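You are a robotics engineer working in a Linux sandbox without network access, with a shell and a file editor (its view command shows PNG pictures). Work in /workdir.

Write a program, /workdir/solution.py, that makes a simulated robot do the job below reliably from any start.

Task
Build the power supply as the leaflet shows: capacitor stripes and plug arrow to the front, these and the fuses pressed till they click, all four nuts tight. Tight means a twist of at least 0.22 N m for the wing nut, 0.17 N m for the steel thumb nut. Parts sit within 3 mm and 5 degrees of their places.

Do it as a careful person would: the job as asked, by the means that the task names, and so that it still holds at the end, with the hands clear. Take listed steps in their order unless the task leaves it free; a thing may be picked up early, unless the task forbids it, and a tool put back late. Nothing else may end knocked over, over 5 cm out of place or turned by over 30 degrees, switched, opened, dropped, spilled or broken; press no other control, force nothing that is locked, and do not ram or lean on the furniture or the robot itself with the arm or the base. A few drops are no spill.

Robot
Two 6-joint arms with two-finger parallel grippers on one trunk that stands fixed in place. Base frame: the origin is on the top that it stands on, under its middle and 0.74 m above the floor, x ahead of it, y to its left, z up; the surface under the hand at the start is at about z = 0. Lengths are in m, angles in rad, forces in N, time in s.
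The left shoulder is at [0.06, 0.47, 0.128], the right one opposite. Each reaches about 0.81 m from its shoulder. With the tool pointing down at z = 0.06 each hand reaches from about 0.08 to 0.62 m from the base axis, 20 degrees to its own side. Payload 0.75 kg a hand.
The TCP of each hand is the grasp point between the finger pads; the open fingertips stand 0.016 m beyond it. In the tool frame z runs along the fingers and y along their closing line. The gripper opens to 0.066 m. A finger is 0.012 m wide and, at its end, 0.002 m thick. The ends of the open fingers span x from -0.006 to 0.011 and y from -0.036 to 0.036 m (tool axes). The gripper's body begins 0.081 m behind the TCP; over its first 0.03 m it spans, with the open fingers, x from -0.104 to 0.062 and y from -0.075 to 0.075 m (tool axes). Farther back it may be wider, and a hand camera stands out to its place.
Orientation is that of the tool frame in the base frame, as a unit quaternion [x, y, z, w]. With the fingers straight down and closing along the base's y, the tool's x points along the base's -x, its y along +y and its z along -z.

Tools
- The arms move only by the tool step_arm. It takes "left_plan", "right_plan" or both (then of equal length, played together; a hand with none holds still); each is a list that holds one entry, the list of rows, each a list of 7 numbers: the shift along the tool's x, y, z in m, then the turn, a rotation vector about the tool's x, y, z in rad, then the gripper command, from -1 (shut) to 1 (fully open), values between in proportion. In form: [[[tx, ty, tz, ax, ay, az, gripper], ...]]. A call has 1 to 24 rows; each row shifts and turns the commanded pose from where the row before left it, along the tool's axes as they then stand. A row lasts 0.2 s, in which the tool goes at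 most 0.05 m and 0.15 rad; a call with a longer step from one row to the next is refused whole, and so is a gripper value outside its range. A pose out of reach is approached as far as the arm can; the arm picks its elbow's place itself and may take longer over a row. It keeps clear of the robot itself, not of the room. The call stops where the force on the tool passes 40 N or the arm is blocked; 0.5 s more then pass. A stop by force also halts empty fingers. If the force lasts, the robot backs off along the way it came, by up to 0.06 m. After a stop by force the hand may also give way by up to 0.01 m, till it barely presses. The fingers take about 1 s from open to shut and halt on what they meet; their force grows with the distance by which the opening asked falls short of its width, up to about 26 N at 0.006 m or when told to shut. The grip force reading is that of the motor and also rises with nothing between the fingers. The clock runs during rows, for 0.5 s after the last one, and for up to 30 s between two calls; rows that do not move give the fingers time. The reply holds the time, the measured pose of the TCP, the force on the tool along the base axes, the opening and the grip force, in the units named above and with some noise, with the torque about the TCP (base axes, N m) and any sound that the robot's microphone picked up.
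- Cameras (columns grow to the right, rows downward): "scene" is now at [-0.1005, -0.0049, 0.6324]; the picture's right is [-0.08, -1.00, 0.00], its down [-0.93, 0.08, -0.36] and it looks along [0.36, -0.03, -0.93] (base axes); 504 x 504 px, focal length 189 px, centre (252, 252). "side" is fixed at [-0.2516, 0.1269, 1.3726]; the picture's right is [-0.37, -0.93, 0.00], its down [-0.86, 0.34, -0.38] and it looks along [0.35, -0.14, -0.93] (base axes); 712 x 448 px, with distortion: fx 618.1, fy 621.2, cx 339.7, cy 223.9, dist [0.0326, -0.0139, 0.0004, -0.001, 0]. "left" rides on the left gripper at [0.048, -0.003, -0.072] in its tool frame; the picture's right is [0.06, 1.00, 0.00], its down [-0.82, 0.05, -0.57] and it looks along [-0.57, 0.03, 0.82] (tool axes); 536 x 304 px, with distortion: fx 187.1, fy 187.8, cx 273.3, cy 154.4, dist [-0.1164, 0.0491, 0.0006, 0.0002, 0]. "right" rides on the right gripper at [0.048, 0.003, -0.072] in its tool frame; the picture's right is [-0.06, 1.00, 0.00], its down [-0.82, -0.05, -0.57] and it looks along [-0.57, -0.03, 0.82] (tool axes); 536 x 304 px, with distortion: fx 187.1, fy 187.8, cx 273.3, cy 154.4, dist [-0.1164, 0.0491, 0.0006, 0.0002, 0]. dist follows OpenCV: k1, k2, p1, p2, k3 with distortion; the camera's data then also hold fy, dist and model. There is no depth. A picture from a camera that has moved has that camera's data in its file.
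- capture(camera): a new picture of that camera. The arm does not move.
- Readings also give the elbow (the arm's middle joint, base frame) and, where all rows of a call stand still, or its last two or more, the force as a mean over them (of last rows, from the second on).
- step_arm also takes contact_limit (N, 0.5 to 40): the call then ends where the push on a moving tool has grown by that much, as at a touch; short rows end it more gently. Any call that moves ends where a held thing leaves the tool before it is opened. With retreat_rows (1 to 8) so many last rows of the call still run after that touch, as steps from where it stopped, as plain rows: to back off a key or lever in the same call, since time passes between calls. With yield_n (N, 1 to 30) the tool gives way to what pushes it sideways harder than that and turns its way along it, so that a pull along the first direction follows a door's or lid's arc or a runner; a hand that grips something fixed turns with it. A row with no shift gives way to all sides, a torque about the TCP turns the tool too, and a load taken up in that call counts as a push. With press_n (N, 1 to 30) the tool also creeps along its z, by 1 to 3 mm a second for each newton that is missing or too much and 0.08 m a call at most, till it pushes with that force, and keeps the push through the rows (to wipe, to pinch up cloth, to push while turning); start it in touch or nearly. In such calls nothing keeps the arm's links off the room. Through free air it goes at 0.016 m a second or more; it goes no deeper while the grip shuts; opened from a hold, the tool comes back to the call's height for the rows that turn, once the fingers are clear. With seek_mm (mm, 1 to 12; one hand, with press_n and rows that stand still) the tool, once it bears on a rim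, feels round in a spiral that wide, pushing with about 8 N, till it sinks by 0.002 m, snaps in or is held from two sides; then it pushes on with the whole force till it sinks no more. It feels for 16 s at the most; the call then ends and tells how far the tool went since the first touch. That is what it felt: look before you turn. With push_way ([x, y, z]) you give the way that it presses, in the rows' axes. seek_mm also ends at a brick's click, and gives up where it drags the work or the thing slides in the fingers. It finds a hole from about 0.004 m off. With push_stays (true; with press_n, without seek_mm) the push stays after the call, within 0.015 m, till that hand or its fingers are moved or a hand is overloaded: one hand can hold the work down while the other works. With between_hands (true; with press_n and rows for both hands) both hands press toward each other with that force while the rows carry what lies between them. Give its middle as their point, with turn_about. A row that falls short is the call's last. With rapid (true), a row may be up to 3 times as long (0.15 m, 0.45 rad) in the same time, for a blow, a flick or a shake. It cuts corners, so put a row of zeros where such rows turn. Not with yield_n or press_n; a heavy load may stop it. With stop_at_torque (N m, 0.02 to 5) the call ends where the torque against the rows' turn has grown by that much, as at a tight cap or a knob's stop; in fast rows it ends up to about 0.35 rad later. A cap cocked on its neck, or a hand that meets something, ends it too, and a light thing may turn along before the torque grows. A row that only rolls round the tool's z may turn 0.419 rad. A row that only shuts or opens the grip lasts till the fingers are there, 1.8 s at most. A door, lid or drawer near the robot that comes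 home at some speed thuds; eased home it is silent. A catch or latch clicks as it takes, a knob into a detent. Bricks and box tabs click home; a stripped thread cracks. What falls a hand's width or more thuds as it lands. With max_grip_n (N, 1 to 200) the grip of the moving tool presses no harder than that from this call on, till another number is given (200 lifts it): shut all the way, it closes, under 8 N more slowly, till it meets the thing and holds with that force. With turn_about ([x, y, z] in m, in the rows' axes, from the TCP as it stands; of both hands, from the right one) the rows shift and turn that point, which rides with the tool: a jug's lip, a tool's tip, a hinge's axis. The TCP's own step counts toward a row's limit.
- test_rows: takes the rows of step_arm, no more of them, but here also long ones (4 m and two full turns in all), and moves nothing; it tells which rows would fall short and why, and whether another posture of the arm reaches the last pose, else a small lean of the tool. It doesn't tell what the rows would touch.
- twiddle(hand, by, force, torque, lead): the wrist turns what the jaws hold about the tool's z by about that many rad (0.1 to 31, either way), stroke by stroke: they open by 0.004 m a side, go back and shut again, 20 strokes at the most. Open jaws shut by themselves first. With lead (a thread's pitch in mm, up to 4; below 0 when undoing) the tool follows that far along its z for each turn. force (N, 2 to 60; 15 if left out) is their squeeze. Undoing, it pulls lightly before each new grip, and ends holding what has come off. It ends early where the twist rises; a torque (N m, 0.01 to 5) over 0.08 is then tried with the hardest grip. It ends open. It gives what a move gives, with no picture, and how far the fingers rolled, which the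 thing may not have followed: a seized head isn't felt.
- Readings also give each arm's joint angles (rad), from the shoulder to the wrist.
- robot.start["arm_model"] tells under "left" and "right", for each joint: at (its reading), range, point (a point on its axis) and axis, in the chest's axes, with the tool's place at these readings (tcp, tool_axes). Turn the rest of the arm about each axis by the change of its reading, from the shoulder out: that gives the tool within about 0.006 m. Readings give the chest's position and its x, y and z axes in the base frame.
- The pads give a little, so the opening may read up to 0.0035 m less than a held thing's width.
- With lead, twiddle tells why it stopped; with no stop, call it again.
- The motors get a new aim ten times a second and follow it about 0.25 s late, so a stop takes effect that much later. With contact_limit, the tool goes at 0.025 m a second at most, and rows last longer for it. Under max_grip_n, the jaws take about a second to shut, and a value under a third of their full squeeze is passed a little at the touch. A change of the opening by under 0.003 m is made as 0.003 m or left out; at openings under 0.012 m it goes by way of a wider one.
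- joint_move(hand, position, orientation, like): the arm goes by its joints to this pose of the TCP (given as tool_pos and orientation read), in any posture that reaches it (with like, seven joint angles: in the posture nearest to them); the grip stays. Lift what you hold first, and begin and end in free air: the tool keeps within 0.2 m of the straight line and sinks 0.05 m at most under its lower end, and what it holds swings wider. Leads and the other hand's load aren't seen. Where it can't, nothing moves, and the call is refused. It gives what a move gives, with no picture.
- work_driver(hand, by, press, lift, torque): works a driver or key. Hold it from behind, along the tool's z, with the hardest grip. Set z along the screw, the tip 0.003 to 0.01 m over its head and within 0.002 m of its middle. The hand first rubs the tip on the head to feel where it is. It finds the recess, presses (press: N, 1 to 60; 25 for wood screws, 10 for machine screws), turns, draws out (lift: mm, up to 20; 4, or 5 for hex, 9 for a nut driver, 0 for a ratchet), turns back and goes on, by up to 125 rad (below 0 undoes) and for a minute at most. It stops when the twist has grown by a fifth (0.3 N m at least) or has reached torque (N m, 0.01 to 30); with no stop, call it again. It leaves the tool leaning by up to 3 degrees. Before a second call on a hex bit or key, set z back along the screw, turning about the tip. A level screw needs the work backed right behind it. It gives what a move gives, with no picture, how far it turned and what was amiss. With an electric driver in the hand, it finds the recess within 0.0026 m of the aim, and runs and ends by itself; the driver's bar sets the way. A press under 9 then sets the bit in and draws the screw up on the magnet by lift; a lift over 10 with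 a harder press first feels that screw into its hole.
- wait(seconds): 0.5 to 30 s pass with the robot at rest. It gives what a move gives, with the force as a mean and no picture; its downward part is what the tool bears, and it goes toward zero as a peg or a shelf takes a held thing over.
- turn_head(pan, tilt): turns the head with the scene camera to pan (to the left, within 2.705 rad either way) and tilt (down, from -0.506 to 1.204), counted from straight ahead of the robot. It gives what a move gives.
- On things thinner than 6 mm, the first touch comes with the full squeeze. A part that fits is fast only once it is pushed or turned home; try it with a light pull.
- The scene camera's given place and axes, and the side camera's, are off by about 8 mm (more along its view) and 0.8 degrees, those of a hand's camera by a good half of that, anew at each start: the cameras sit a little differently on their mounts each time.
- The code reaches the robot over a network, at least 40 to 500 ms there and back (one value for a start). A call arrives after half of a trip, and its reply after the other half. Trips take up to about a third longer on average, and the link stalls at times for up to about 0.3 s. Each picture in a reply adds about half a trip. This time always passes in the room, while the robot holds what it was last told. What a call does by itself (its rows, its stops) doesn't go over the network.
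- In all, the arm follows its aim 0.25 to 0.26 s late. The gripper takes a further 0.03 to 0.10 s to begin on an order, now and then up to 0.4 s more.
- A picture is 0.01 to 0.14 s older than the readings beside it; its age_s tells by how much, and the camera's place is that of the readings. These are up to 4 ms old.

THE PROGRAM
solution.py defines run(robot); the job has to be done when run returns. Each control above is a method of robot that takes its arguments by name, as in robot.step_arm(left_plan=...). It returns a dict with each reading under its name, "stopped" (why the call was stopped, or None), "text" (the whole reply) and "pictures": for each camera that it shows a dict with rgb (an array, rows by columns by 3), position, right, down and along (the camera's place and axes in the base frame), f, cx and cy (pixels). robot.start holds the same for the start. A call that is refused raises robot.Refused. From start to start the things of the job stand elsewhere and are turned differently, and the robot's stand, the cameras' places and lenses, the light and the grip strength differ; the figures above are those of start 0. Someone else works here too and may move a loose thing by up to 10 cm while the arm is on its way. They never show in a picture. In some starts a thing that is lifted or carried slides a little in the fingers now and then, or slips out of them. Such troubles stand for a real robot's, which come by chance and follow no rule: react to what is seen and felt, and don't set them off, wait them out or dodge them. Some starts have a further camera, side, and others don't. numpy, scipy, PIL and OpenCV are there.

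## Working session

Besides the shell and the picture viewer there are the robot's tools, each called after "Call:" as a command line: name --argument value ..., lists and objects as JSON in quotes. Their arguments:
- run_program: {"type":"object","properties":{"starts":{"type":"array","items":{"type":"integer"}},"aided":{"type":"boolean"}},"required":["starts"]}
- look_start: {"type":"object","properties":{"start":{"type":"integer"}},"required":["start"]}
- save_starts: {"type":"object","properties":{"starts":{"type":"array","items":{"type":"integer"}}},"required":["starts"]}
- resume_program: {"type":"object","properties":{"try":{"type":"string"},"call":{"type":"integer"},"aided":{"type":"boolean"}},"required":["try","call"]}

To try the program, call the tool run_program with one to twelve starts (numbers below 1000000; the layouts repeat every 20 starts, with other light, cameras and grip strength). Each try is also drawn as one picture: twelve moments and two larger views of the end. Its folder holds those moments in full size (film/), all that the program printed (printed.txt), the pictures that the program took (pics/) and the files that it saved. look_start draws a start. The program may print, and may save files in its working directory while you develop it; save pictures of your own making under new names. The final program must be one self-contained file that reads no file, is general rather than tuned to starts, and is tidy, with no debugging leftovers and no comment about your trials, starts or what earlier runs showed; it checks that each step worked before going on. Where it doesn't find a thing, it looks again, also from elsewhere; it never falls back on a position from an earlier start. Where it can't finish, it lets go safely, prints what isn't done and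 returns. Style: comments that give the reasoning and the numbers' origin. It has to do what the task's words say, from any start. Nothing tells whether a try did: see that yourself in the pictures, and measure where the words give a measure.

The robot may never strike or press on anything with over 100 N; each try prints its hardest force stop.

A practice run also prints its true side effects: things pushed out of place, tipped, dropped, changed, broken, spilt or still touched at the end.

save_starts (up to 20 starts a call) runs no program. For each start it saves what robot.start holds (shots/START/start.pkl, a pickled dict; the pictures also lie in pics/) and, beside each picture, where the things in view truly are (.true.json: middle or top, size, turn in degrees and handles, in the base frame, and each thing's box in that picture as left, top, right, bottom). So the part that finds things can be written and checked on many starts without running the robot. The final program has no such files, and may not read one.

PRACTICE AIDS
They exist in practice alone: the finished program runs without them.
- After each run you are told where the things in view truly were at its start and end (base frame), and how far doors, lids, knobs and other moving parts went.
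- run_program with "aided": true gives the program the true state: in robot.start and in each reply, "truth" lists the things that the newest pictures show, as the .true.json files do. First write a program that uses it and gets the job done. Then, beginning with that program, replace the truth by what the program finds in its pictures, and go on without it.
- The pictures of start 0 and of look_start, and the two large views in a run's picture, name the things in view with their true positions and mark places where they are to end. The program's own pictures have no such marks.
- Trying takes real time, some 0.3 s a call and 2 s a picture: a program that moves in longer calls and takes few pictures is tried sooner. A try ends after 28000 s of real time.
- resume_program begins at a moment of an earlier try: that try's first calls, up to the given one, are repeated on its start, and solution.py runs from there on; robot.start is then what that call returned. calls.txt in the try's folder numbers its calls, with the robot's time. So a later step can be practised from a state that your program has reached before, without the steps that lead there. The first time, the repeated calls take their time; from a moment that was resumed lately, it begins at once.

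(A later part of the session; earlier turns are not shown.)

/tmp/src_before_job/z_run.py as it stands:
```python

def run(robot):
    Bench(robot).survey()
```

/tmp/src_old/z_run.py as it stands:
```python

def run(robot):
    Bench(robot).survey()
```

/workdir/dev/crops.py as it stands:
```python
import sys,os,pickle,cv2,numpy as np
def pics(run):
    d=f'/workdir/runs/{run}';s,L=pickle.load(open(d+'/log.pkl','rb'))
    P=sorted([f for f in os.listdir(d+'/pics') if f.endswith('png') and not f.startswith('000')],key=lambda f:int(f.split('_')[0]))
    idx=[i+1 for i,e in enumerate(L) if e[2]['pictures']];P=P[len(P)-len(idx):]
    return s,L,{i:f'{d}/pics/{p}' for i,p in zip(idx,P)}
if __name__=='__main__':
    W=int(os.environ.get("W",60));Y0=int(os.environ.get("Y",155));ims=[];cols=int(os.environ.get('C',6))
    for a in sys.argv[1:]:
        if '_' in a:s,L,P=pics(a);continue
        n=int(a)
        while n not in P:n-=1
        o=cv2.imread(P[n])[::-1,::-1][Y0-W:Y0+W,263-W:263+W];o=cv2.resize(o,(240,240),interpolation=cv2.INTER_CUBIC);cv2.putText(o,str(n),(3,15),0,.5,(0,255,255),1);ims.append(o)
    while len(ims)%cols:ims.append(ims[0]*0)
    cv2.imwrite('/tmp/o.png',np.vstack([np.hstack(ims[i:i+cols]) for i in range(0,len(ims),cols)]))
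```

```bash
cd /workdir && cat src/f_world.py src/g_bench.py
```

```text
# ---------------------------------------------------------------------------------------------
# What is known of the bench: one Kalman filter over both arms' errors and all things' poses.
# ---------------------------------------------------------------------------------------------
class Thing:
    def __init__(self, kind, slot):
        self.kind, self.slot = kind, slot
        self.pose = None  # in the base frame, or in the tool's frame while an arm holds it; None if lost
        self.holder = None
        self.mounted = False
        self.last_place = None  # of a lost thing

    def where(self, joints=None):
        return self.holder.tool(joints) @ self.pose if self.holder else self.pose

    def lose(self):
        self.last_place = self.where()[:3, 3]
        self.pose, self.holder, self.mounted = None, None, False


def spread(level, height, lean, swing):
    """Standard deviations of a thing's pose: along x and y, along z, about x and y, about z."""
    return np.array([level, level, height, lean, lean, swing]) + 1e-6


class Sight:
    """How a thing's edges fit a picture."""

    def __init__(self, step, information, agreeing, expected):
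        self.step, self.information = step, information  # the pose's correction, and how well it is known
        self.agreeing, self.expected = agreeing, expected  # numbers of edge points
        self.share = agreeing / max(expected, 1)


class World:
    JITTER = slice(0, 6)  # what the joints differ by from their readings in one picture
    JITTER_SPREAD = np.array([0.4, 0.4, 0.4, 0.8, 0.8, 1.0]) / 1000
    NOISE = 0.35  # px, of one edge point
    BIAS = 0.25  # px, common to a whole curve: blur and glare make light things look larger
    LEAST = spread(0.08, 0.08, 0.002, 0.001)  # no picture is trusted farther than this

    def __init__(self, arms):
        self.arms, self.things = arms, []
        self.cov = np.zeros((6, 6))
        for arm in arms:
            arm.slot = self._grow(18)
            self.reset(arm.slot, ERROR_SPREAD)

    def _grow(self, size):
        self.cov = np.pad(self.cov, (0, size))
        return slice(len(self.cov) - size, len(self.cov))

    def reset(self, slot, deviations):
        self.cov[slot], self.cov[:, slot] = 0, 0
        self.cov[slot, slot] = np.diag(np.square(deviations))

    def doubt(self, owner, deviations):
        self.cov[owner.slot, owner.slot] += np.diag(np.square(deviations))

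    def jolt(self, deviations):
        """Allows for a slide of the chassis with all that is mounted, and for a little play between these."""
        slope, chassis = np.zeros((len(self.cov), 6)), self.things[0]
        for thing in [chassis, *(thing for thing in self.things if thing.mounted)]:
            together = np.eye(6)
            together[:3, 3:] = np.cross(np.eye(3), thing.pose[:3, 3] - chassis.pose[:3, 3]).T
            slope[thing.slot] = np.kron(np.eye(2), thing.pose[:3, :3].T) @ together * deviations
            self.doubt(thing, deviations / 4)
        self.cov += slope @ slope.T

    def add(self, kind):
        self.things.append(Thing(kind, self._grow(6)))
        return self.things[-1]

    def put(self, thing, frame, deviations, holder=None):
        thing.pose, thing.holder = frame, holder
        self.reset(thing.slot, deviations)

    def camera(self, view):
        return view.arm.tool(view.joints) @ view.arm.mount() if view.arm else view.told

    @staticmethod
    def solids_of(kind, frame):
        """Per solid: the matrix from the base frame into its own, its half sizes, whether it is round."""
        into = np.tile(inverse(frame), (len(kind.solids), 1, 1))
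        into[:, :3, 3] -= kind.solids[:, :3]
        return into, kind.solids[:, 3:6], kind.solids[:, 6] > 0

    def solids(self, without=()):
        things = [thing for thing in self.things if thing.pose is not None and thing not in without]
        return [np.concatenate(column) for column in zip(*(self.solids_of(t.kind, t.where()) for t in things))]

    @staticmethod
    def hidden(points, eye, solids):
        """Which points have a solid between them and the eye. Solids shrink so as not to hide their own edges."""
        into, half, is_round = solids
        half = np.maximum(half - 0.3, 0.05)[:, None]
        start = points @ into[:, :3, :3].transpose(0, 2, 1) + into[:, None, :3, 3]
        ray = (into[:, :3, :3] @ eye + into[:, :3, 3])[:, None] - start + 1e-9
        ends = np.stack([(-half - start) / ray, (half - start) / ray])
        enter, leave = ends.min(0).max(-1), ends.max(0).min(-1)
        flat_start, flat_ray = start[..., :2], ray[..., :2]
        nearest = np.clip(-dot(flat_start, flat_ray) / dot(flat_ray, flat_ray), np.maximum(enter, 0), leave)
        within = length(flat_start + nearest[..., None] * flat_ray) < half[..., 0]
        return ((enter < leave) & (leave > 0) & (enter < 1) & (within | ~is_round[:, None])).any(0)

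    def clearance(self, points, without=()):
        """The least distance from any of the points to any thing."""
        into, half, is_round = self.solids(without=without)
        local = abs(points @ into[:, :3, :3].transpose(0, 2, 1) + into[:, None, :3, 3])
        beyond = local - half[:, None]
        beyond[is_round, :, 0] = length(local[is_round, :, :2]) - half[is_round, :1]
        beyond[is_round, :, 1] = -99
        return (length(np.maximum(beyond, 0)) + np.minimum(beyond.max(-1), 0)).min()

    def _slope(self, view, thing):
        """How a thing seems to shift and turn along its own axes, per change of each unknown."""
        frame = thing.where(view.joints)
        seeming = -np.kron(np.eye(2), frame[:3, :3].T) @ view.arm.error_jacobian(view.joints, frame[:3, 3])
        if thing.holder:  # it rides with the tool, so only the camera's mount counts
            seeming[:, :6], seeming[:, 12:] = 0, 0
        slope = np.zeros((6, len(self.cov)))
        slope[:, self.JITTER], slope[:, view.arm.slot], slope[:, thing.slot] = seeming[:, :6], seeming, np.eye(6)
        return slope

    def _edges(self, view, kind, relative, keep):
        """The pixels of the edge points in view, their normals, and how a change of pose moves them along these."""
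        point, outward, counts = kind.seen_from(inverse(relative)[:3, 3])
        seen = carry(relative, point)
        pixels = view.pixels(seen)
        keep = keep & counts & view.shows(seen, pixels)
        point, seen, pixels = point[keep], seen[keep], pixels[keep]
        flow = (view.pixels(seen[:, None] + 0.01 * relative[:3, :3].T) - pixels[:, None]) * 100
        normals = unit(np.einsum("na,nak->nk", kind.edges[keep, 3:6], flow))[:, ::-1] * (1, -1)
        normals *= np.sign(np.einsum("na,nak,nk->n", outward[keep], flow, normals))[:, None]
        gain = np.einsum("nak,nk->na", flow, normals)
        return keep, pixels, normals, np.c_[gain, np.cross(point, gain)]

    def _snap(self, view, kind, relative, open_to_view, stiffness, step, reach):
        """Pulls a shape's edges onto the picture's, from coarse to fine."""
        while True:
            keep, pixels, normals, slope = self._edges(view, kind, nudged(relative, step), open_to_view)
            if len(pixels) < 8:
                return None
            offsets, found = view.edge_offsets(pixels, normals, kind.edges[keep, 9:12], reach)
            goal = offsets + slope @ step
            member = kind.edges[keep, 14] == np.arange(kind.curves)[:, None]
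            for scale in (reach / 1.5, reach / 2.5, reach / 3):  # strays count less and less
                noise = max(self.NOISE, reach / 6)
                weight = found / (1 + ((goal - slope @ step) / scale) ** 2) ** 2 / noise ** 2
                weighted = slope.T * weight
                weighted -= (weighted @ member.T / (member @ weight + self.BIAS ** -2)) @ (member * weight)
                step = np.linalg.solve(weighted @ slope + stiffness, weighted @ goal)
            if reach <= 2:
                return Sight(step, weighted @ slope, (found & (abs(goal - slope @ step) < 0.8)).sum(), len(goal))
            reach = max(2, round(reach * 0.6))

    def sight(self, view, kind, frame, prior, solids):
        """The best fit of a shape near a pose with that covariance; None if too little of it is in view."""
        camera = self.camera(view)
        relative = inverse(camera) @ frame
        points = carry(frame, kind.seen_from(inverse(relative)[:3, 3])[0])
        rays = camera[:3, 3] - points
        # Farther off or flatter, neighbouring edges blur into each other.
        near = (length(rays) < 200 + 2.5 * kind.radius) & (rays[:, 2] > 0.4 * length(rays))
        keep = self._edges(view, kind, relative, near)[0]
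        if keep.sum() < 8:
            return None
        open_to_view = near & ~self.hidden(points, camera[:3, 3], solids)
        slope = self._edges(view, kind, relative, open_to_view)[3]
        if len(slope) < 8:
            return None
        blur = np.sqrt(dot(slope @ prior, slope).max())  # px
        reach = int(np.clip(1.5 + 2.5 * blur, 3, 3 + kind.radius / 12))
        # Where the doubt is wider than edges can be told apart, many first guesses compete.
        guesses = np.random.default_rng(0).multivariate_normal(np.zeros(6), prior, int(min(6 * (blur / reach) ** 2, 50)))
        stiffness = np.linalg.inv(prior)
        sights = [self._snap(view, kind, relative, open_to_view, stiffness, guess, reach)
                  for guess in [np.zeros(6), *guesses]]
        return max(filter(None, sights), key=lambda s: s.agreeing - s.step @ stiffness @ s.step / 4, default=None)

    def measure(self, view, thing, solids=None):
        """Learns from one thing in a picture. True if it is where expected, False if not, None if out of view."""
        slope = self._slope(view, thing)
        prior = slope @ self.cov @ slope.T + np.diag(self.LEAST ** 2)
        sight = self.sight(view, thing.kind, thing.where(view.joints), prior, solids or self.solids())
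        TRACE('sight', self, view, thing, sight, prior)
        if sight is None:
            return None
        stiffness = np.linalg.inv(prior)
        if sight.share < 0.5 or sight.agreeing < 8 or sight.step @ stiffness @ sight.step > 30:
            return False
        gain = self.cov @ slope.T @ stiffness
        self.cov -= gain @ (prior - np.linalg.inv(sight.information + stiffness)) @ gain.T
        self._correct(gain @ sight.step, view)
        return True

    def _correct(self, change, view):
        view.joints = view.joints + change[self.JITTER]
        for arm in self.arms:
            arm.errors += change[arm.slot]
        for thing in self.things:
            if thing.pose is not None:
                thing.pose = nudged(thing.pose, change[thing.slot])

    def observe(self, view):
        """Learns from all things in a hand's picture, the best known first; tells the outcome for each."""
        view.locate()
        self.reset(self.JITTER, self.JITTER_SPREAD)
        solids = self.solids()
        self.doubt(view.arm, ERROR_SPREAD / 500)  # the errors change a little with the posture
        # The cues of the other kinds hold against the blue tray only, not against the chassis.
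        plain = (BOARD, TRANSFORMER, CAPACITOR, PLUG, FUSE)
        return {thing: self.measure(view, thing, solids) for thing in self.things
                if thing.pose is not None and not thing.holder and (thing.kind in plain or not thing.mounted)}

    def matches(self, view, thing, frames):
        """How strongly a thing's edges show at each of these poses: near 0 by chance, 0.2 to 0.7 if it is there."""
        kind, camera, others, scores = thing.kind, self.camera(view), self.solids([thing]), []
        near = length((others[0] @ frames[0][:, 3])[:, :3]) < 50 + length(others[1])
        for frame in frames:
            relative = inverse(camera) @ frame
            solids = [np.concatenate([a[near], b]) for a, b in zip(others, self.solids_of(kind, frame))]
            points = carry(frame, kind.seen_from(inverse(relative)[:3, 3])[0])
            _, pixels, normals, _ = self._edges(view, kind, relative, ~self.hidden(points, camera[:3, 3], solids))
            scores.append(view.edge_strengths(pixels, normals).sum() / (len(pixels) + 4) if len(pixels) else 0)
        return np.array(scores)

    def plan_view(self, views, xs, ys, height):
        """The log colours of a level grid, blended from the pictures that see it best, and where any does."""
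        grid = np.stack([*np.meshgrid(xs, ys, indexing="ij"), np.full((len(xs), len(ys)), height)], -1)
        total, weights = 0, 0
        for view in views:
            camera = self.camera(view)
            seen = carry(inverse(camera), grid).astype(np.float32)
            pixels = view.pixels(seen)
            distance = length(seen)
            weight = view.shows(seen, pixels) * ((camera[2, 3] - height) / distance) ** 6 * (200 / distance) ** 4
            weight *= 1 - 0.98 * view.blackness(pixels)
            total, weights = total + np.log(view.colours(pixels) + 12) * weight[..., None], weights + weight
        return (total / (weights[..., None] + 1e-12)).astype(np.float32), weights > 1e-5

    def candidates(self, views, kind, area, height, count):
        """(score, pose) of the best matches of a kind's marks in a convex area, with its origin at that height."""
        cell = 1.0 if kind.radius < 20 else 2.0
        span = np.arange(-int((kind.radius + 14) / cell), int((kind.radius + 14) / cell) + 1) * cell
        xs, ys = (np.arange(low + span[0], high + span[-1], cell) for low, high in zip(area.min(0), area.max(0)))
        colours, covered = self.plan_view(views, xs, ys, height + kind.face)
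        layers = [colours @ mark[0].astype(np.float32) for mark in kind.marks]
        x, y = np.meshgrid(span, span, indexing="ij")
        best, best_angle = np.full(covered.shape, -9.0), np.zeros(covered.shape)
        turns = int(kind.period / min(0.2, 8 / kind.radius)) + 1
        for angle in (np.arange(turns) - turns // 2) * kind.period / turns:
            u, v = x * np.cos(angle) + y * np.sin(angle), y * np.cos(angle) - x * np.sin(angle)
            shares = []
            for layer, (_, high, low, contrast) in zip(layers, kind.marks):
                kernel = high(u, v) / high(u, v).sum() - low(u, v) / low(u, v).sum()
                shares.append(cv2.filter2D(layer, -1, (kernel / contrast).astype(np.float32)))
            score = 0.8 * np.min(shares, 0) + 0.2 * np.mean(shares, 0)  # every mark has to be there
            best_angle[score > best] = angle
            best = np.maximum(best, score)
        allowed = np.zeros(covered.shape, np.uint8)
        cv2.fillConvexPoly(allowed, np.round((area - (xs[0], ys[0])) / cell)[:, ::-1].astype(np.int32), 1)
        allowed &= cv2.erode(covered.astype(np.uint8), np.ones((len(span) // 2,) * 2))
        best[allowed == 0] = -9
        found = []
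        while len(found) < count and best.max() > 0.35:
            i, j = np.unravel_index(best.argmax(), best.shape)
            found.append((best[i, j], pose((xs[i], ys[j], height), turn(Z * best_angle[i, j]))))
            best[np.hypot(xs[:, None] - xs[i], ys - ys[j]) < kind.radius + 3] = -9
        return found


# ---------------------------------------------------------------------------------------------
# Finding things.
# ---------------------------------------------------------------------------------------------
# Where each hand looks first: the way from the chassis to the tray's end on its side, and from the
# tray's middle to its back (both 0..1), the TCP's height, the turn toward the chassis and the lean.
# Turns and leans differ widely, since only that tells the errors of the joints from each other.
SURVEY = [(0.15, 0.0, 170, 0.0, 0.0), (0.15, -0.3, 130, -0.6, 0.15), (0.2, 0.3, 120, 0.8, -0.2),
          (0.35, 0.0, 150, 1.5, 0.3), (0.5, 0.5, 120, 0.0, -0.3), (0.5, 0.0, 100, -0.8, 0.0),
          (0.5, -0.55, 100, 0.3, -0.1), (0.8, -0.55, 100, 1.3, 0.0), (0.8, 0.5, 130, 0.6, -0.25),
          (0.8, -0.1, 150, -0.2, 0.1), (0.88, -0.65, 110, 0.0, 0.0)]
SURVEY_VIEWS = len(SURVEY)
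CLEAR_SIGHT = np.array([-0.2, 0.0, 0.98])  # in the tool's frame: the middle of the view beside the fingers
CAMERA_PLACE = np.array([48.0, 0.0, -72.0])
JUST_FOUND = spread(2.0, 0.3, 0.002, 0.15)
BETWEEN_VIEWS = spread(0.4, 0.2, 0.002, 0.01)


class Bench:
    """The robot, and what it sees on the tray."""

    def __init__(self, robot):
        self.robot = robot
        self.arms = [Arm(robot, "left"), Arm(robot, "right")]
        self.world = World(self.arms)
        self.chassis = self.world.add(CHASSIS)
        self.tray = None  # its four corners
        self.decoys = []  # places where a thing seemed to be and wasn't

    def find_tray(self):
        """The tray is the largest blue patch in the head's picture, and the chassis lies on it."""
        xs, ys = np.arange(60, 700, 3.0), np.arange(-700, 700, 3.0)
        picture = self.robot.start["pictures"]["scene"]
        for pan, tilt in ((0.0, 1.1), (0.4, 0.9), (-0.4, 0.9), (0.0, 1.1)):
            views = [View(picture)]
            colours, covered = self.world.plan_view(views, xs, ys, FLOOR + 5)
            blue = covered & (colours @ WARM < -0.3) & (colours @ (Z - Y) > 0.13)
            blue = cv2.morphologyEx(blue.astype(np.uint8), cv2.MORPH_CLOSE, np.ones((9, 9)))
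            outlines = cv2.findContours(blue, cv2.RETR_EXTERNAL, cv2.CHAIN_APPROX_SIMPLE)[0]
            if outlines:
                corners = cv2.boxPoints(cv2.minAreaRect(max(outlines, key=cv2.contourArea)))
                self.tray = corners[:, ::-1] * 3.0 + (xs[0], ys[0])
                for _, frame in self.world.candidates(views, CHASSIS, self.tray, FLOOR + CHASSIS.rests[0], 1):
                    return frame
            self.robot.turn_head(pan=pan, tilt=tilt)
            picture = self.robot.capture(camera="scene")["pictures"]["scene"]
        raise Failed("the tray with the chassis was not found")

    def view_from(self, arm, point, height, yaw, lean=0.0):
        """Brings a hand's camera over a point of the tray. Gives its picture in a list, empty if out of reach."""
        axes = turn(Z * yaw) @ turn(-Y * lean) @ DOWN
        eye, ray = axes @ CAMERA_PLACE + Z * height, axes @ CLEAR_SIGHT
        hit = eye + ray * (FLOOR - eye[2]) / ray[2]
        target = pose((*(point[:2] - hit[:2]), height), axes)
        try:
            path = arm.path([target], 40)
        except Failed:
            return []
        arm.follow(path, rest=1)
        return [arm.look()]

    def survey(self):
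        """Looks over the tray with both hands, which finds the parts and the arms' errors together."""
        world, frame = self.world, self.find_tray()
        extent = carry(inverse(frame), np.c_[self.tray, np.zeros(4)])
        left, right = self.arms
        ends = {left: extent[:, 1].max(), right: extent[:, 1].min()}
        self.parking = {arm: pose(carry(frame, (-20, 0.85 * end, 170)), DOWN) for arm, end in ends.items()}
        left.move(self.parking[left])
        views = []
        for arm in (right, left):
            for out, back, height, yaw, lean in SURVEY:
                point = carry(frame, (back * extent[:, 0].max(), out * ends[arm], 0))
                views += self.view_from(arm, point, height, heading(frame) - np.sign(ends[arm]) * yaw, lean)
        self.chassis.pose = frame
        # The errors are too large for one linear step, so the pictures are gone through again and
        # again, each time from the result before: by the chassis alone, with the big parts, with all.
        for kinds in ([], [], LOOSE_KINDS[:6], LOOSE_KINDS[6:]):
            for kind in kinds:
                self.search([world.add(kind) for _ in range(kind.count)], views, self.tray)
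            world.reset(self.chassis.slot, spread(12, 0, 0, 0.04))
            for arm in self.arms:
                world.reset(arm.slot, ERROR_SPREAD)
            for thing in world.things[1:]:
                world.reset(thing.slot, JUST_FOUND)
            confirmed = [view.arm for view in views if world.observe(view)[self.chassis]]
            TRACE('pass', self, views, confirmed)
            if min(confirmed.count(arm) for arm in self.arms) < 3:
                raise Failed("the hands' cameras did not make out the chassis")

    def fit(self, views, kind, frame):
        """Fits one pose to the nearest pictures in turn. Gives it with the counts of agreeing and expected points."""
        world, cov, counts = self.world, np.diag(JUST_FOUND ** 2), []
        others = world.solids()
        for view in sorted(views, key=lambda view: length(world.camera(view)[:3, 3] - frame[:3, 3])):
            prior = cov + np.diag(BETWEEN_VIEWS ** 2)
            solids = [np.concatenate(pair) for pair in zip(others, world.solids_of(kind, frame))]
            sight = world.sight(view, kind, frame, prior, solids) if len(counts) < 5 else None
            if sight:
                stiffness = np.linalg.inv(prior)
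                fits = sight.share > 0.4 and sight.step @ stiffness @ sight.step < 16
                counts.append((sight.agreeing * fits, sight.expected))
                if fits:
                    frame, cov = nudged(frame, sight.step), np.linalg.inv(sight.information + stiffness)
        return frame, *np.sum([(0, 0), *counts], 0)

    def search(self, things, views, area):
        """Gives lost things of one kind the places where their marks show and their edges fit."""
        kind, found = things[0].kind, []
        for rest in kind.rests:
            candidates = self.world.candidates(views, kind, area, FLOOR + rest, kind.count + 14)
            for score, frame in [entry for entry in candidates if self.is_free(entry[1])][:len(things) + 5]:
                if kind is CAPACITOR:  # its stripe is a notch in a thin rim, told only from the exact middle
                    middle = self.fit(views, kind, frame)[0][None, :2, 3]
                    score, frame = [*self.world.candidates(views, kind, middle, FLOOR, 1), (0, frame)][0]
                frame, agreeing, expected = self.fit(views, kind, frame)
                share = agreeing / (expected + 5)
                TRACE('candidate', kind, score, share, frame)
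                if share > 0.45:
                    tried = sum(length(frame[:3, 3] - place) < 5 for place in self.decoys)
                    found.append((share + 0.3 * min(score, 1) + 0.1 * (rest == kind.rests[0]) - 0.2 * tried, frame))
        found.sort(key=lambda entry: -entry[0])
        for thing in things:
            for frame in [frame for _, frame in found if self.is_free(frame)][:1]:
                self.world.put(thing, frame, JUST_FOUND)

    def is_free(self, frame):
        """Whether no known thing stands at a pose's spot."""
        return self.world.clearance(frame[:3, 3] + np.arange(-6, 30, 3)[:, None] * Z) > 2
```

```bash
cd /workdir && cat src/h_hands.py
```

```text
# ---------------------------------------------------------------------------------------------
# Taking and carrying.
# ---------------------------------------------------------------------------------------------
JUST_PLACED = spread(0.6, 0.5, 0.01, 0.03)
JOLT = spread(0.3, 0.0, 0.0, 0.002)  # the chassis has some play in its corner brackets
ON_TARGET = np.array([1.4, 2.2, 2.0])  # how far open fingers may be off, along the tool's axes


def hand_points(opening):
    """Points on the fingers, which widen and thicken toward their roots, and under the gripper's body."""
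    points = [(x, y, -81) for x in (-100, -50, 0, 60) for y in (-75, 0, 75)]
    for rise in (0, 4, 8, 14, 20, 28, 36, 44, 52, 70):
        for x in np.linspace(-2.5 - 0.38 * rise, 7 + 0.25 * rise, 4):
            for y in np.linspace(0, 2.5 + 0.47 * rise, 3) + opening / 2:
                points += [(x, y, TIP - rise), (x, -y, TIP - rise)]
    return np.array(points)


def spins(period):
    """The turns about z that leave a thing of this period as it was."""
    return np.arange(0, 2 * np.pi - 0.01, period or np.pi / 12)


def pinch(frame, angle, tips, ahead=1.5):
    """The upright tool over a frame's origin, with the fingertips at that height in the frame.

    The pads' middle lies about 1.5 mm along the tool's x; by default that comes over the origin.
    """
    return pose(frame[:3, 3], turn(Z * angle)) @ pose((ahead, 0, tips + TIP), DOWN)


class Hands(Bench):
    """Finds, takes, carries and lets go. One arm works at a time, while the other keeps to its end of the tray."""

    def __init__(self, robot):
        super().__init__(robot)
        self.view, self.seen = None, {}  # its newest picture, and which things this shows where expected
        self.held = None
        self.span = 0.0  # the opening with which the held thing was taken
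        self.stands = []  # (kind, pose) of all that was taken from a holder, which stays behind

    def use_arm_at(self, point):
        arm = self.arms[int(carry(inverse(self.chassis.pose), point)[1] < 0)]
        if arm is not self.arm:
            self.park()
            self.arm = arm

    def park(self):
        self.travel(self.parking[self.arm], 66)

    def look(self):
        self.view = self.arm.look()
        self.seen = self.world.observe(self.view)
        TRACE('look', self, self.view, self.seen)

    def height_seen(self, thing, heights):
        """By which of these heights a thing has to be raised to fit the newest picture, and how well it then does."""
        frame = thing.where(self.view.joints)
        scores = self.world.matches(self.view, thing, [raised(frame, height) for height in heights])
        best = np.argmax(scores - 0.03 * np.minimum(abs(heights), 2))  # in doubt it has stayed
        TRACE('say', '  height', thing.kind.name, heights[best], scores[best], scores[np.argmin(abs(heights))])
        return heights[best], scores[best]

    def find(self, thing):
        """Looks for a lost thing from several sides: round its last place first, then all over the tray."""
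        ends = [self.parking[arm][:3, 3] for arm in sorted(self.arms, key=lambda arm: arm is not self.arm)]
        middle = self.chassis.pose[:3, 3]
        spots = [middle + share * (end - middle) for end in ends for share in (0.6, 1.0)]
        square = np.array([[1, 1], [1, -1], [-1, -1], [-1, 1]])
        for spot in spots if thing.last_place is None else [thing.last_place, *spots]:
            self.use_arm_at(spot)
            self.rise(110)
            self.arm.set_opening(66, wait=False)
            centre = np.array([np.clip(spot[0], middle[0] - 30, middle[0] + 30), spot[1], 0])
            views = [view for x, y, yaw in ((0, 50, -0.9), (-50, 0, 0), (50, 0, 0), (0, -50, 0.9))
                     for view in self.view_from(self.arm, centre + (x, y, 0), 110, yaw)]
            for view in views:
                self.world.observe(view)
            if views:
                self.search([thing], views, spot[:2] + 120 * square)
            TRACE('say', 'FIND', thing.kind.name, spot, thing.pose is not None and thing.pose[:3, 3])
            if thing.pose is not None:
                return
        raise Failed(f"the {thing.kind.name} was not found")

    def merit(self, tool, opening, without):
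        """How good a pose is for the hand: first room for the fingers, then a wrist near its usual roll."""
        try:
            roll = self.arm.posture(tool)[5]
            self.arm.posture(raised(tool, 50))
        except Failed:
            return -np.inf
        room = self.world.clearance(carry(tool, hand_points(opening)), without)
        return min(room, 8) - abs(heading(tool @ pose(axes=DOWN))) - 20 * max(abs(roll) - 2.6, 0)

    def go(self, *targets, step):
        if not self.arm.move(*targets, step=step):
            raise Failed(f"the hand was stopped on its way ({self.arm.reply['stopped']})")

    def rise(self, height):
        tool = self.arm.tool()
        if tool[2, 3] < height - 2:
            self.go(raised(tool, height - tool[2, 3]), step=15)

    def travel(self, target, opening=None):
        """Up, across and down, with hand and load over all that stands between."""
        start, held = self.arm.tool(), [self.held] if self.held else []
        points = np.vstack([hand_points(66), *(carry(t.pose, t.kind.edges[:, :3] * (1, 1, 0)) for t in held)])
        line = np.linspace(start[:3, 3], target[:3, 3], 2 + int(length(target[:2, 3] - start[:2, 3]) / 10))
        # The tallest loose part may have been moved since it was seen, so the way is never lower than that.
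        height = FLOOR + CAPACITOR.top + 12 + points[:, 2].max()
        while height < 150 and min(self.world.clearance(points @ end[:3, :3].T + (x, y, height), held)
                                   for x, y, _ in line for end in (start, target)) < 12:
            height += 8
        self.rise(height)
        if opening:
            self.arm.set_opening(opening, wait=False)
        # The corner is given twice, so that the trailing arm doesn't cut it.
        self.go(*[raised(target, height - target[2, 3])] * (2 if target[2, 3] < height - 1 else 0), target, step=25)

    def approach(self, target):
        """Brings the open fingers down to the pose that a function gives from the newest pictures.

        The joints stick too much for small corrections, so a miss is mended by coming down anew.
        """
        arm, bias = self.arm, np.zeros(3)
        for attempt in range(6):
            miss = (inverse(target()) @ arm.tool())[:3, 3]
            TRACE('say', '  approach', attempt, miss)
            if (abs(miss) < ON_TARGET * (1 + 0.15 * attempt * (attempt > 2))).all():
                return
            if attempt:
                bias -= np.clip(target()[:3, :3] @ miss / 2, -1, 1)
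            goal = pose(bias) @ target()
            self.go(*[raised(goal, 8)] * (2 if miss[2] > -8 else 0), goal, step=4.5)
            self.look()
        raise Failed("the fingers did not get into place")

    def shut(self, kind):
        """Tells whether the fingers then span the kind's width, less what the pads give."""
        self.arm.set_opening(0)
        self.arm.relax()
        self.span = self.arm.opening
        return abs(self.span - (kind.width - 1.3)) < 2.4

    def confirm(self, thing):
        """Makes sure by the newest picture that a loose thing is where it is thought to be."""
        seen, score = self.seen[thing], self.world.matches(self.view, thing, [thing.pose])[0]
        TRACE('say', '  confirm', seen, score)
        if not seen and score < 0.25 and not thing.mounted:
            self.decoys.append(thing.pose[:3, 3])
            thing.lose()
            raise Failed(f"the {thing.kind.name} is no longer where it was")

    def pick(self, thing, goal):
        """Takes a thing with a grip that also leaves room for the hand at the thing's goal."""
        self.use_arm_at(thing.pose[:3, 3])
        arm, kind, world = self.arm, thing.kind, self.world
        opening = min(kind.width + 14, 66)
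        tips = max(kind.tips, FLOOR - 1 - thing.pose[2, 3])  # off its holder, the tips just touch the floor
        ahead = 0.7 if kind in (WING_NUT, THUMB_NUT) else 1.5  # a nut has to turn about the wrist's axis

        def grasp(frame, spin):
            return pinch(frame, heading(frame) + spin, tips, ahead)

        def merit(spin):
            there = [self.merit(grasp(goal, spin + more), kind.width + 6, [thing])
                     for more in spins(kind.period)] if kind.period else [0]
            return max(there) + self.merit(grasp(thing.pose, spin), opening, [thing])

        spin = max(spins(kind.period and np.pi), key=merit)
        self.travel(raised(grasp(thing.pose, spin), kind.top - tips + 20), opening)
        self.look()
        self.confirm(thing)
        self.approach(lambda: grasp(thing.pose, spin))
        self.confirm(thing)
        if not self.shut(kind):
            if not thing.mounted:
                thing.lose()
            raise Failed(f"the fingers missed the {kind.name}")
        if kind is SPACER or len(kind.rests) > 1:
            self.stands.append((kind, thing.pose))

        # The fingers centre what they take, and square it if it has flat sides; a picture tells the rest.
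        held = inverse(arm.tool()) @ (thing.pose if kind.period else spun(thing.pose, spin))
        held[1, 3] = 0
        squared = kind in (BOARD, PLUG, FUSE)
        if squared:
            held = spun(held, wrapped(heading(held), np.pi))
        world.put(thing, held, np.array([0.5, 0.2, 0.1, 0.005, 0.005, 0.01 if squared else 0.07]), arm)
        self.held, thing.mounted = thing, False
        self.look()
        seen = world.measure(self.view, thing)
        TRACE('say', '  taken', seen, self.span, held[:3, 3], thing.pose[:3, 3])
        arm.push = -3.0 if kind is TRANSFORMER else 0.0  # its weight
        self.go(raised(arm.tool(), 25), step=4)
        self.check_hold()
        world.doubt(thing, spread(0.1, 0.2, 0.004, 0.005))
        seen = world.measure(self.view, thing)
        TRACE('say', '  lifted', seen, arm.opening, thing.pose[:3, 3], turn_of(held[:3, :3].T @ thing.pose[:3, :3]) * 57.3)

    def check_grip(self):
        if abs(self.arm.opening - self.span) > 1.8:
            raise Failed(f"the {self.held.kind.name} slipped")

    def check_hold(self):
        """Makes sure that the thing is still held, and sees how far it has slid along the fingers."""
        thing = self.held
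        self.check_grip()
        self.look()
        depth = TIP - thing.pose[2, 3] + thing.kind.top - 1.5  # after that it would be out of the fingers
        rise, score = self.height_seen(thing, np.arange(5, -max(depth, 1), -0.5))
        if score > 0.15 and abs(rise) > 0.7:
            thing.pose = raised(thing.pose, -rise)

    def let_go(self, frame):
        """Opens by little, since neighbours are near, and backs off upward."""
        arm, thing = self.arm, self.held
        self.world.put(thing, frame, JUST_PLACED)
        self.held, arm.push = None, 0.0
        arm.set_opening(arm.opening + 8.5)
        self.go(raised(arm.tool(), frame[2, 3] + thing.kind.top + 16 + TIP - arm.tool()[2, 3]), step=6)

    def step_down(self, target, height, end, stride):
        """One step toward a pose, from so high over it to 2.5 mm under the end. False if something is in the way.

        The arm yields 1 mm to some 1.3 to 3 N, so a short step only touches what it meets.
        """
        start, goal = self.arm.tool()[2, 3], max(height - stride, end - 2.5)
        self.arm.move(raised(target, goal), step=stride / 2.4)
        return start - self.arm.tool()[2, 3] > 0.4 * (height - goal) or not self.arm.touches()

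    def touch_down(self, target):
        """Down toward a pose till something is met, or to just under it."""
        for _ in range(12):
            height = self.arm.tool()[2, 3] - target[2, 3]
            if height < -1.5 or not self.step_down(target, height, -1.5, 4):
                return

    def free_spot(self):
        """Where the held thing can be laid down: the board on its stand, all else on bare floor near by."""
        thing, here = self.held, self.held.where()
        if thing.kind is BOARD:
            return [frame for kind, frame in self.stands if kind is BOARD][-1]
        outline = self.tray.astype(np.float32)

        def merit(spot):
            room = min(cv2.pointPolygonTest(outline, tuple(spot), True) - 10,
                       self.world.clearance(np.array([[*spot, FLOOR + 10]]), [thing]),
                       *(length(spot - frame[:2, 3]) - kind.radius for kind, frame in self.stands))
            return min(room - thing.kind.radius, 14) - length(spot - here[:2, 3]) / 50

        side = np.sign(self.parking[self.arm][1, 3] - self.chassis.pose[1, 3])
        spots = carry(self.chassis.pose, [(x, side * y, 0) for x in range(-96, 97, 8) for y in range(140, 380, 8)])
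        return pose((*max(spots[:, :2], key=merit), FLOOR + thing.kind.rests[-1]))

    def free_hand(self):
        """After a mishap: lays down what the fingers still hold, and takes them out of the way."""
        arm, thing = self.arm, self.held
        arm.relax(rest=5)  # fingers that have lost their thing take a second to meet
        TRACE('say', 'free hand', arm.opening)
        if thing and arm.opening > 1.2:
            target = self.free_spot() @ inverse(thing.pose)
            self.go(raised(arm.tool(), 15), step=4)
            self.travel(raised(target, 25))
            self.touch_down(target)
            self.let_go(thing.where())
        else:
            arm.set_opening(arm.opening + 10)
        if thing:
            self.held = None
            thing.lose()
        self.rise(110)
```

```bash
cd /workdir && cat src/i_job.py src/z_run.py
```

```text
# ---------------------------------------------------------------------------------------------
# The job.
# ---------------------------------------------------------------------------------------------
class Seat:
    """A part's place on the chassis or the board. Its entry is the height over it at which the two first meet."""

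    def __init__(self, kind, base, place, entry, angle=0.0):
        self.kind, self.base, self.place, self.entry = kind, base, pose(place, turn(Z * angle)), entry


def leaflet():
    """All seats, in the leaflet's order. The heights are the thicknesses of the parts below, added up."""
    studs = [(x, y + BOARD_PLACE[1], top) for (x, y), top in zip(CORNERS, STUD_TOPS)]
    on_board = BOARD_PLACE[2] + BOARD_TOP
    return [
        *(Seat(kind, CHASSIS, (x, y, z), BOLT_TOP - z)
          for kind, z in ((PAD, 0), (TRANSFORMER, 3), (DISC, 30.6), (WING_NUT, 33.7)) for x, y in BOLTS),
        *(Seat(SPACER, CHASSIS, (x, y, 0), top) for x, y, top in studs),
        Seat(BOARD, CHASSIS, BOARD_PLACE, max(STUD_TOPS) - BOARD_PLACE[2]),
        *(Seat(THUMB_NUT, CHASSIS, (x, y, on_board), top - on_board) for x, y, top in studs[:2]),
        *(Seat(FUSE, BOARD, (x, y, 9), 6, np.pi / 2) for x, y in FUSE_CLIPS),
        *(Seat(CAPACITOR, BOARD, (x, y, BOARD_TOP), 4.5) for x, y in CAPACITOR_RINGS),
        Seat(PLUG, BOARD, (*PLUG_SOCKET, BOARD_TOP), 7)]


TIGHT = {WING_NUT: 0.22, THUMB_NUT: 0.17}  # N m, from the task
# The turn after which a nut offers the same grip again (two wings, ten flats), and the opening
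# with which the fingers pass round it.
REGRIP = {WING_NUT: (np.pi, 44), THUMB_NUT: (np.pi / 5, 33)}
STROKE = (-2.85, 1.6)  # rad; the wrist's range is 3.05 either way, and the rest is kept for tightening
RUN_DOWN = 38.0  # rad; either nut takes six turns from the thread's start to its seat
SNUG = 0.12  # N m; three times what the wrist's friction reads
# How high a push fit stands over its seat before the click, and from where down it is surely in its guide.
PUSH_FITS = {FUSE: (3.0, 4.8), CAPACITOR: (1.1, 3.2), PLUG: (1.5, 5.9)}


class Job(Hands):
    """Mounts the parts one by one."""

    def __init__(self, robot):
        super().__init__(robot)
        self.seats = leaflet()  # those still empty; the first is being worked on
        self.spin = 0.0  # which of its like ways round the held part is to go in

    def build(self):
        self.survey()
        while self.seats:
            self.mount(next(t for t in self.world.things if t.kind is self.seats[0].kind and not t.mounted))
            self.seats.pop(0)

    def mount(self, thing):
        """Takes a part to its seat and makes it fast; after a mishap, begins again from where the part then is."""
        fit = self.start_nut if thing.kind in TIGHT else self.press_in if thing.kind in PUSH_FITS else self.slip_on
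        TRACE('say', '=====', thing.kind.name)
        for _ in range(6):
            if thing.pose is None:
                self.find(thing)
            try:
                self.pick(thing, self.seat())
                fit(thing)
                break
            except Failed as mishap:
                print(f"Trying again: {mishap}")
                TRACE('say', 'MISHAP', mishap)
                self.recover()
        else:
            raise Failed(f"the {thing.kind.name} could not be fitted")
        if thing.kind in TIGHT:
            self.screw_down(thing)

    def recover(self):
        try:
            self.free_hand()
        except Failed:  # the thing may slip out while it is being laid down
            self.free_hand()

    # Bringing a part to its seat

    def base(self):
        return next(thing for thing in self.world.things if thing.kind is self.seats[0].base)

    def seat(self):
        return self.base().pose @ self.seats[0].place

    def target(self, height=0.0):
        """The tool's pose with the held part so high over its seat."""
        return raised(spun(self.seat(), self.spin), height) @ inverse(self.held.pose)

    def offset(self):
        """Where the held part is, counted from its seat."""
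        return self.held.where()[:3, 3] - self.seat()[:3, 3]

    def bring(self, thing):
        """Carries the held part to just over its entry."""
        arm, entry = self.arm, self.seats[0].entry

        def merit(spin):
            tool = spun(self.seat(), spin) @ inverse(thing.pose)
            if thing.kind in TIGHT:  # wound back, for a long first stroke
                return -abs(arm.clockwise * wrapped(arm.solve(tool, arm.joints)[5]) - STROKE[0] - 0.1)
            return self.merit(tool, thing.kind.width + 6, [thing, self.base()])

        self.spin = max(spins(0 if thing.kind in TIGHT else thing.kind.period), key=merit)
        self.travel(self.target(entry + 20))
        self.check_hold()
        seen = self.seen[self.base()]
        self.go(self.target(entry + 4), step=3)
        self.check_hold()
        seen = seen, self.seen[self.base()]
        TRACE('say', '  over', seen, self.offset())

    def lower(self, end, enough, within=np.inf):
        """Lowers the held part to so high over its seat; a stall under the second height counts as well.

        The joints stop with half a mm of scatter, which is about the play. So a part that stalls,
        or ends farther aside than it may, is lifted and comes down again: first against its
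        miss, then also on a spiral round the aim, in case that is off.
        """
        entry, bias = self.seats[0].entry, np.zeros(3)
        for attempt in range(14):
            aside = 0.45 * np.sqrt(max(attempt - 2, 0)) * turn(Z * 2.4 * attempt) @ X
            for _ in range(20):
                height = self.offset()[2]
                # Past the threads' starts and steps, in the top 11 mm, the strides are longer.
                sank = self.step_down(pose(bias + aside) @ self.target(), height, end, 4 if height > entry - 11 else 8)
                TRACE('say', '  lower', attempt, self.offset(), self.arm.force.round(), '' if sank else 'STALL')
                self.check_grip()
                if not sank or self.offset()[2] < end + 1:
                    break
            miss = self.offset() - aside
            if miss[2] < enough and abs(miss[:2]).max() < within + 0.1 * attempt:
                return
            bias[:2] -= np.clip(miss[:2] / 2, -0.6, 0.6)
            self.lift(5)
        raise Failed(f"the {self.held.kind.name} did not go down to its seat")

    def lift(self, height):
        self.arm.move(self.target(min(self.offset()[2], self.seats[0].entry + 1) + height), step=2.5)
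        self.world.jolt(JOLT / 2)
        self.check_hold()

    def leave(self, thing, height=0.0):
        """Lets go of the part at its seat, and looks that it stays."""
        self.let_go(raised(spun(self.seat(), self.spin), height))
        thing.mounted = True
        self.world.jolt(JOLT)
        self.look()
        seen = self.seen.get(thing)
        TRACE('say', '  left', seen, self.height_seen(thing, np.arange(-2, 2.1)), (inverse(self.seat()) @ thing.pose)[:3, 3])

    def slip_on(self, thing):
        """Threads a part on its bolt or studs. The thin ones slide down the last mm, where the fingertips end."""
        self.bring(thing)
        under = TIP - thing.pose[2, 3]
        end = under + 1.5 if under > -1.5 else 0
        self.lower(end, end + 2.5)
        self.leave(thing)

    # Push fits

    def bear(self, target, forces):
        """Pushes down toward a pose, harder each time, till it clicks or the hand slides past the pose."""
        arm = self.arm
        for force in forces:
            if arm.clicked or arm.tool()[2, 3] < target[2, 3] - 2:
                break
            arm.push = force
            arm.move(raised(target, arm.tool()[2, 3] - target[2, 3] - 1), rest=2)
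            TRACE('say', '  bear', arm.push, (arm.tool() - target)[:3, 3], arm.force.round())
        arm.relax()

    def press_in(self, thing):
        """Pushes a part home in the fingers and, if it slides in these before it clicks, with their tips."""
        arm, kind = self.arm, thing.kind
        proud, guided = PUSH_FITS[kind]
        self.bring(thing)
        arm.clicked = False
        for _ in range(3):
            # The clips' end stops leave a fuse little play, and it tilts in the fingers rather than stall.
            self.lower(proud, guided, 0.6 if kind is FUSE else np.inf)
            self.bear(self.target(), (7, 12) if kind is FUSE else (10, 15, 20, 25))  # a fuse slides at 12 N
            if arm.clicked or kind is FUSE:
                break
            self.check_hold()
            if self.offset()[2] < proud + 2:
                break
            self.lift(6)
        else:
            raise Failed(f"the {kind.name} did not go into its socket")
        self.leave(thing, 0 if arm.clicked else proud)
        if not arm.clicked:
            arm.set_opening(0)
            top = pinch(self.seat(), heading(arm.tool()) + np.pi, kind.top + 0.5, 2.0)
            for forces in ((16, 23, 30), (22, 29, 35)):  # the task's push fits take 25 N at the most
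                self.go(raised(top, proud + 3), step=4)
                self.touch_down(top)
                self.bear(top, forces)
                self.go(raised(top, 15), step=5)
                if arm.clicked:
                    self.world.put(thing, spun(self.seat(), self.spin), JUST_PLACED)
                    return
            self.world.doubt(thing, JUST_FOUND)
            raise Failed(f"the {kind.name} did not click")

    # Nuts

    def start_nut(self, nut):
        """Sets a nut on its thread and gives it a first stroke under a light push."""
        arm = self.arm
        self.bring(nut)
        for _ in range(4):
            self.lower(3.5, 7.6)  # a nut rests 4.5 to 6 mm over its seat, or a little more on its chamfer
            arm.move(self.target(self.offset()[2] - 2))
            start = arm.wound()
            free = arm.roll(STROKE[1] - start, stop_at_torque=SNUG)
            TRACE('say', '  first stroke', free, self.offset(), arm.torque[2], arm.opening, arm.force.round())
            self.check_grip()
            if free and self.offset()[2] < 6.3:  # lower than it could lie on the bolt's end
                self.world.put(nut, raised(self.seat(), self.offset()[2]), JUST_PLACED)
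                self.held, nut.mounted = None, True
                return
            arm.roll(start - arm.wound())
            self.lift(6)
        raise Failed(f"the {nut.kind.name} did not catch its thread")

    def regrip(self, nut, limit, ahead):
        """Lets go of the nut, rolls back toward that limit and takes it again, squarely and low."""
        arm = self.arm
        period, opening = REGRIP[nut.kind]
        back = max((arm.wound() - limit) // period, 0) * period
        for _ in range(4):
            arm.set_opening(opening)
            arm.roll(-back)
            self.world.jolt(JOLT / 2)
            angle = heading(arm.tool()) + np.pi
            self.approach(lambda: pinch(self.seat(), angle, 3.5, ahead))
            if self.shut(nut.kind):
                return
            TRACE('say', '  MISGRIP', self.span)
            back = 0.8 * np.sign(arm.wound() + 1.5)  # it met the wings
        raise Failed(f"the fingers found no hold on the {nut.kind.name}")

    def is_down(self, nut):
        """Whether a picture shows the nut in the fingers on its seat."""
        nut.pose = pose(self.seat()[:3, 3], turn(Z * heading(self.arm.tool())))
        self.look()
        return self.height_seen(nut, np.arange(-1, 7, 0.5))[0] < 2.5

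    def screw_down(self, nut):
        """Runs a nut down stroke by stroke, and tightens it."""
        arm, turned, idle = self.arm, STROKE[1] - STROKE[0], [0.04]
        # The twist aimed at is well over the one asked for; it is lowered only if the grip can't bear it.
        margins = [1.45, 1.3, 1.2, 1.12]
        arm.relax()
        for _ in range(24):
            self.regrip(nut, STROKE[0], 1.0)
            start = arm.wound()
            free = arm.roll(STROKE[1] - start, stop_at_torque=SNUG)
            turned += arm.wound() - start
            TRACE('say', '  stroke', turned, free, carry(inverse(arm.tool()), self.seat()[:3, 3]), arm.torque[2], self.span, arm.opening, arm.force.round())
            if free:
                idle.append(arm.torque[2])
            elif self.is_down(nut) or turned > 0.85 * RUN_DOWN:
                self.regrip(nut, 0.0, 2.2)  # nearer the pads' edge, the twist would squeeze the nut out
                if self.tighten(np.clip(np.median(idle), 0.03, 0.1) + margins.pop(0) * TIGHT[nut.kind]):
                    arm.set_opening(REGRIP[nut.kind][1])
                    self.go(raised(arm.tool(), 30), step=6)
                    self.world.jolt(2 * JOLT)
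                    self.look()
                    return
                if not margins:
                    break
        raise Failed(f"the {nut.kind.name} did not come tight")

    def tighten(self, twist):
        """Turns on in small steps till the wrist reads this twist. False if the grip gives way first.

        The seat takes up some 0.05 N m per step. A wing nut's hub slips at about 0.15 N m, and
        half a rad later the fingers bear on the wings.
        """
        arm = self.arm
        for _ in range(17):
            arm.roll(0.08, rest=1)
            readings = [arm.torque[2]]
            while len(readings) < 3 and np.mean(readings) > twist - 0.02:  # one reading is off by 0.025 N m
                arm.send([], rest=1)
                readings.append(arm.torque[2])
            TRACE('say', '  tighten', twist, np.array(readings), arm.opening, carry(inverse(arm.tool()), self.seat()[:3, 3]))
            if abs(arm.opening - self.span) > 1.6:
                break
            if np.mean(readings) > twist:
                return True
        return False


def run(robot):
    job = Job(robot)
    try:
        job.build()
        job.park()
        print("The power supply is built.")
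    except (Failed, robot.Refused) as reason:
        print(f"Stopped: {reason}. Not done: {', '.join(seat.kind.name for seat in job.seats) or 'parking the hands'}.")
        TRACE('say', 'STOPPED', traceback.format_exc())
        if job.chassis.pose is not None:
            try:
                job.recover()
                job.park()
            except (Failed, robot.Refused) as further:
                print(f"The hand stays where it is: {further}.")
```

```bash
cd /workdir && ls runs | tail -30; ls runs/015_start6; cat dev/build.py; cat dev/exp_drop.py; cat dev/drops.py; cat dev/off.py
```

```text
012_start3
013_start2
013_start3
013_start5
014_start5
015_start10
015_start11
015_start12
015_start13
015_start14
015_start15
015_start16
015_start17
015_start6
015_start7
015_start8
015_start9
016_start18
016_start19
016_start20
016_start21
016_start22
016_start23
016_start24
016_start25
016_start26
016_start27
016_start28
016_start29
017_start29
calls.txt
film
film.png
log.pkl
pics
printed.txt
said.txt
solution.py
"""build.py [dev tail file] : joins src/*.py into solution.py (dev build with log, or final without)"""
import sys,glob,re
def source():
    return ''.join(open(f).read() for f in sorted(glob.glob('/workdir/src/*.py')))
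if __name__=='__main__':
    s=source()
    if len(sys.argv)>1: s+=open('/workdir/dev/tail.py').read()+open('/workdir/dev/state.py').read()+(open(sys.argv[1]).read() if sys.argv[1]!='-' else '')
    else: s=re.sub(r'^ *TRACE\(.*\n','',s,flags=re.M).rstrip()+'\n'
    open('/workdir/solution.py','w').write(s);compile(s,'solution.py','exec');print(len(s.split('\n')),'lines')

DROPS = []
def drop(job, thing, rng):
    """carries the held thing toward its seat and lets it fall on the way"""
    arm = job.arm; move = arm.move; share = rng.uniform(0.1, 1.08)
    def cut(*targets, step=35, rest=0):
        if step != 25: return move(*targets, step=step, rest=rest)
        path = arm.path(targets, step); k = min(int(share * len(path)) + 1, len(path)); play = arm.play
        def opened(rows):
            rows = rows + [[0, 0, 0, 0, 0, 0, -1] for _ in range(max(k + 2 - len(path), 0))]
            arm.grip = min((arm.opening + 4) / 33 - 1, 1)
            for r in rows[-3:]: r[6] = arm.grip
            return play(rows)
        arm.play = opened
        try: arm.follow(path[:k + 2])
        finally: del arm.play
        raise Failed('dropped on purpose')
    arm.move = cut
    try: job.bring(thing)
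    finally: del arm.move
def experiment(robot):
    seed = int(abs(robot.start['left_contact_force'][2] * 1000 + robot.start['pictures']['scene']['rgb'].sum())); rng = np.random.default_rng(seed)
    job = Job(robot); job.survey(); S = leaflet()
    if rng.random() < 0.45: plan = [(0, 0), (2, 0), (4, 0), (6, 1), (7, 1), (5, 1), (3, 1), (1, 1), (11, 1), (10, 1), (8, 1), (9, 1), (12, 1)]
    else: plan = [(8, 0), (9, 0), (10, 0), (11, 0), (12, 0), (13, 1), (14, 1), (15, 1), (16, 1), (17, 1), (18, 1), (19, 1)]
    used = []
    for i, fall in plan:
        job.seats = [S[i]]; thing = next(t for t in job.world.things if t.kind is S[i].kind and t not in used); used.append(thing)
        try:
            if not fall: job.mount(thing); continue
            TRACE('say', '=====', thing.kind.name)
            first = len(LOG); before = thing.pose[:3, 3].copy()
            job.pick(thing, job.seat()); drop(job, thing, rng)
        except Failed as e:
            TRACE('say', 'MISHAP', e); arm = job.arm; held = job.held
            if not held: job.rise(110); continue
            was = thing.where(); job.held = None; thing.lose(); arm.push = 0; arm.set_opening(arm.opening + 8); job.rise(110); arm.set_opening(66, wait=False)
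            spot = thing.last_place + 20 * unit(before - thing.last_place); n0 = len(LOG)
            for x, y, h, yaw, lean in ((0, 0, 110, -1.5, 0.25), (0, 0, 100, -0.7, 0), (-30, 0, 100, 0, -0.2), (30, 0, 100, 0, 0.3), (0, 0, 100, 0.7, 0), (0, 0, 110, 1.5, 0.25)):
                for view in job.view_from(arm, spot + (x, y, 0), h, yaw, lean): job.world.observe(view)
            DROPS.append(dict(index=job.world.things.index(thing), kind=thing.kind.name, first=first, n0=n0, n1=len(LOG), was=was, before=before, state=snapshot(job)))
            pickle.dump(DROPS, open('drops.pkl', 'wb'))
        except TypeError: pass
import sys;sys.path.insert(0,'/workdir/dev')
from off import *
import glob
def cases(pattern='016_*'):
    out=[]
    for d in sorted(glob.glob(f'/workdir/runs/{pattern}')):
        run=d.split('/')[-1];start,L,P=pics(run)
        for D in pickle.load(open(d+'/drops.pkl','rb')):
            D['run']=run;D['start']=start;D['views']=[];T=[]
            for n in range(D['n0']+1,D['n1']+1):
                if n in P:
                    h=L[n-1][1]['camera'];D['views'].append((h,L[n-1][2]['pictures'][h],P[n],L[n-2][2]));T+=[t for t in L[n-1][2].get('truth',[]) if D['kind'] in t['name']]
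            known=[t['pose'][:3,3] for t in D['state']['things'] if t['kind']==D['kind'] and t['pose'] is not None]+[np.array(c['true']['centre'])*1000 for c in out if c['run']==run and c['kind']==D['kind'] and c['true']]
            T=[t for t in T if all(length(np.array(t['centre'][:2])*1000-k[:2])>4 for k in known)]
            D['true']=min(T[::-1],key=lambda t:length(np.array(t['centre'][:2])*1000-D['was'][:2,3])//8,default=None);out.append(D)
    return out
def setup(D):
    class R:start=D['start']
    b=Job(R);restore(b,D['state']);V=[]
    for h,p,f,o in D['views']:
        b.arm=b.arms[h=='right'];b.arm.read(o);v=View({**p,'rgb':cv2.imread(f)[...,::-1]},b.arm);v.locate();V.append(v)
    return b,b.world.things[D['index']],V
if __name__=='__main__':
    C=cases();pickle.dump(C,open('/workdir/states/drops.pkl','wb'))
    for kind in LOOSE_KINDS:
        print(kind.name,' '.join(f"{i}:"+(f"t{c['true']['tilt']}z{c['true']['foot_top_z'][0]*1000:.0f}d{length(np.array(c['true']['centre'][:2])*1000-c['was'][:2,3]):.0f}" if c['true'] else '?') for i,c in enumerate(C) if c['kind']==kind.name))
"""offline harness: the present source on the stored state and picture of a look"""
import sys;sys.path.insert(0,'/workdir/dev')
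from replay import *
from crops import pics
G=load();globals().update({k:v for k,v in G.items() if not k.startswith('__') and k not in('run','play')})
class Run:
    def __init__(s,run):
        s.start,s.L,s.P=pics(run);s.S=pickle.load(open(f'/workdir/states/{run}.pkl','rb'));s.old=run<'015'
    def at(s,n,state=None):
        class R:start=s.start
        b=G.get('Job',G['Hands'])(R);R.start=[e[2] for e in s.L[:n] if e[0]!='capture'][-1];restore(b,s.S[state or n])
        if s.old and WING_NUT.width<20:
            for t in b.world.things:
                if t.kind is WING_NUT and t.pose is not None:t.pose=t.pose@pose(axes=turn(Z*np.pi/2))
        h=s.L[n-1][1]['camera'];arm=b.arms[h=='right'];p=dict(s.L[n-1][2]['pictures'][h]);p['rgb']=cv2.imread(s.P[n])[...,::-1]
        v=View(p,arm);v.locate();return b,v
def sheet(ims,cols):
    while len(ims)%cols:ims.append(ims[0]*0)
    cv2.imwrite('/tmp/o.png',np.vstack([np.hstack(ims[i:i+cols]) for i in range(0,len(ims),cols)]))
```

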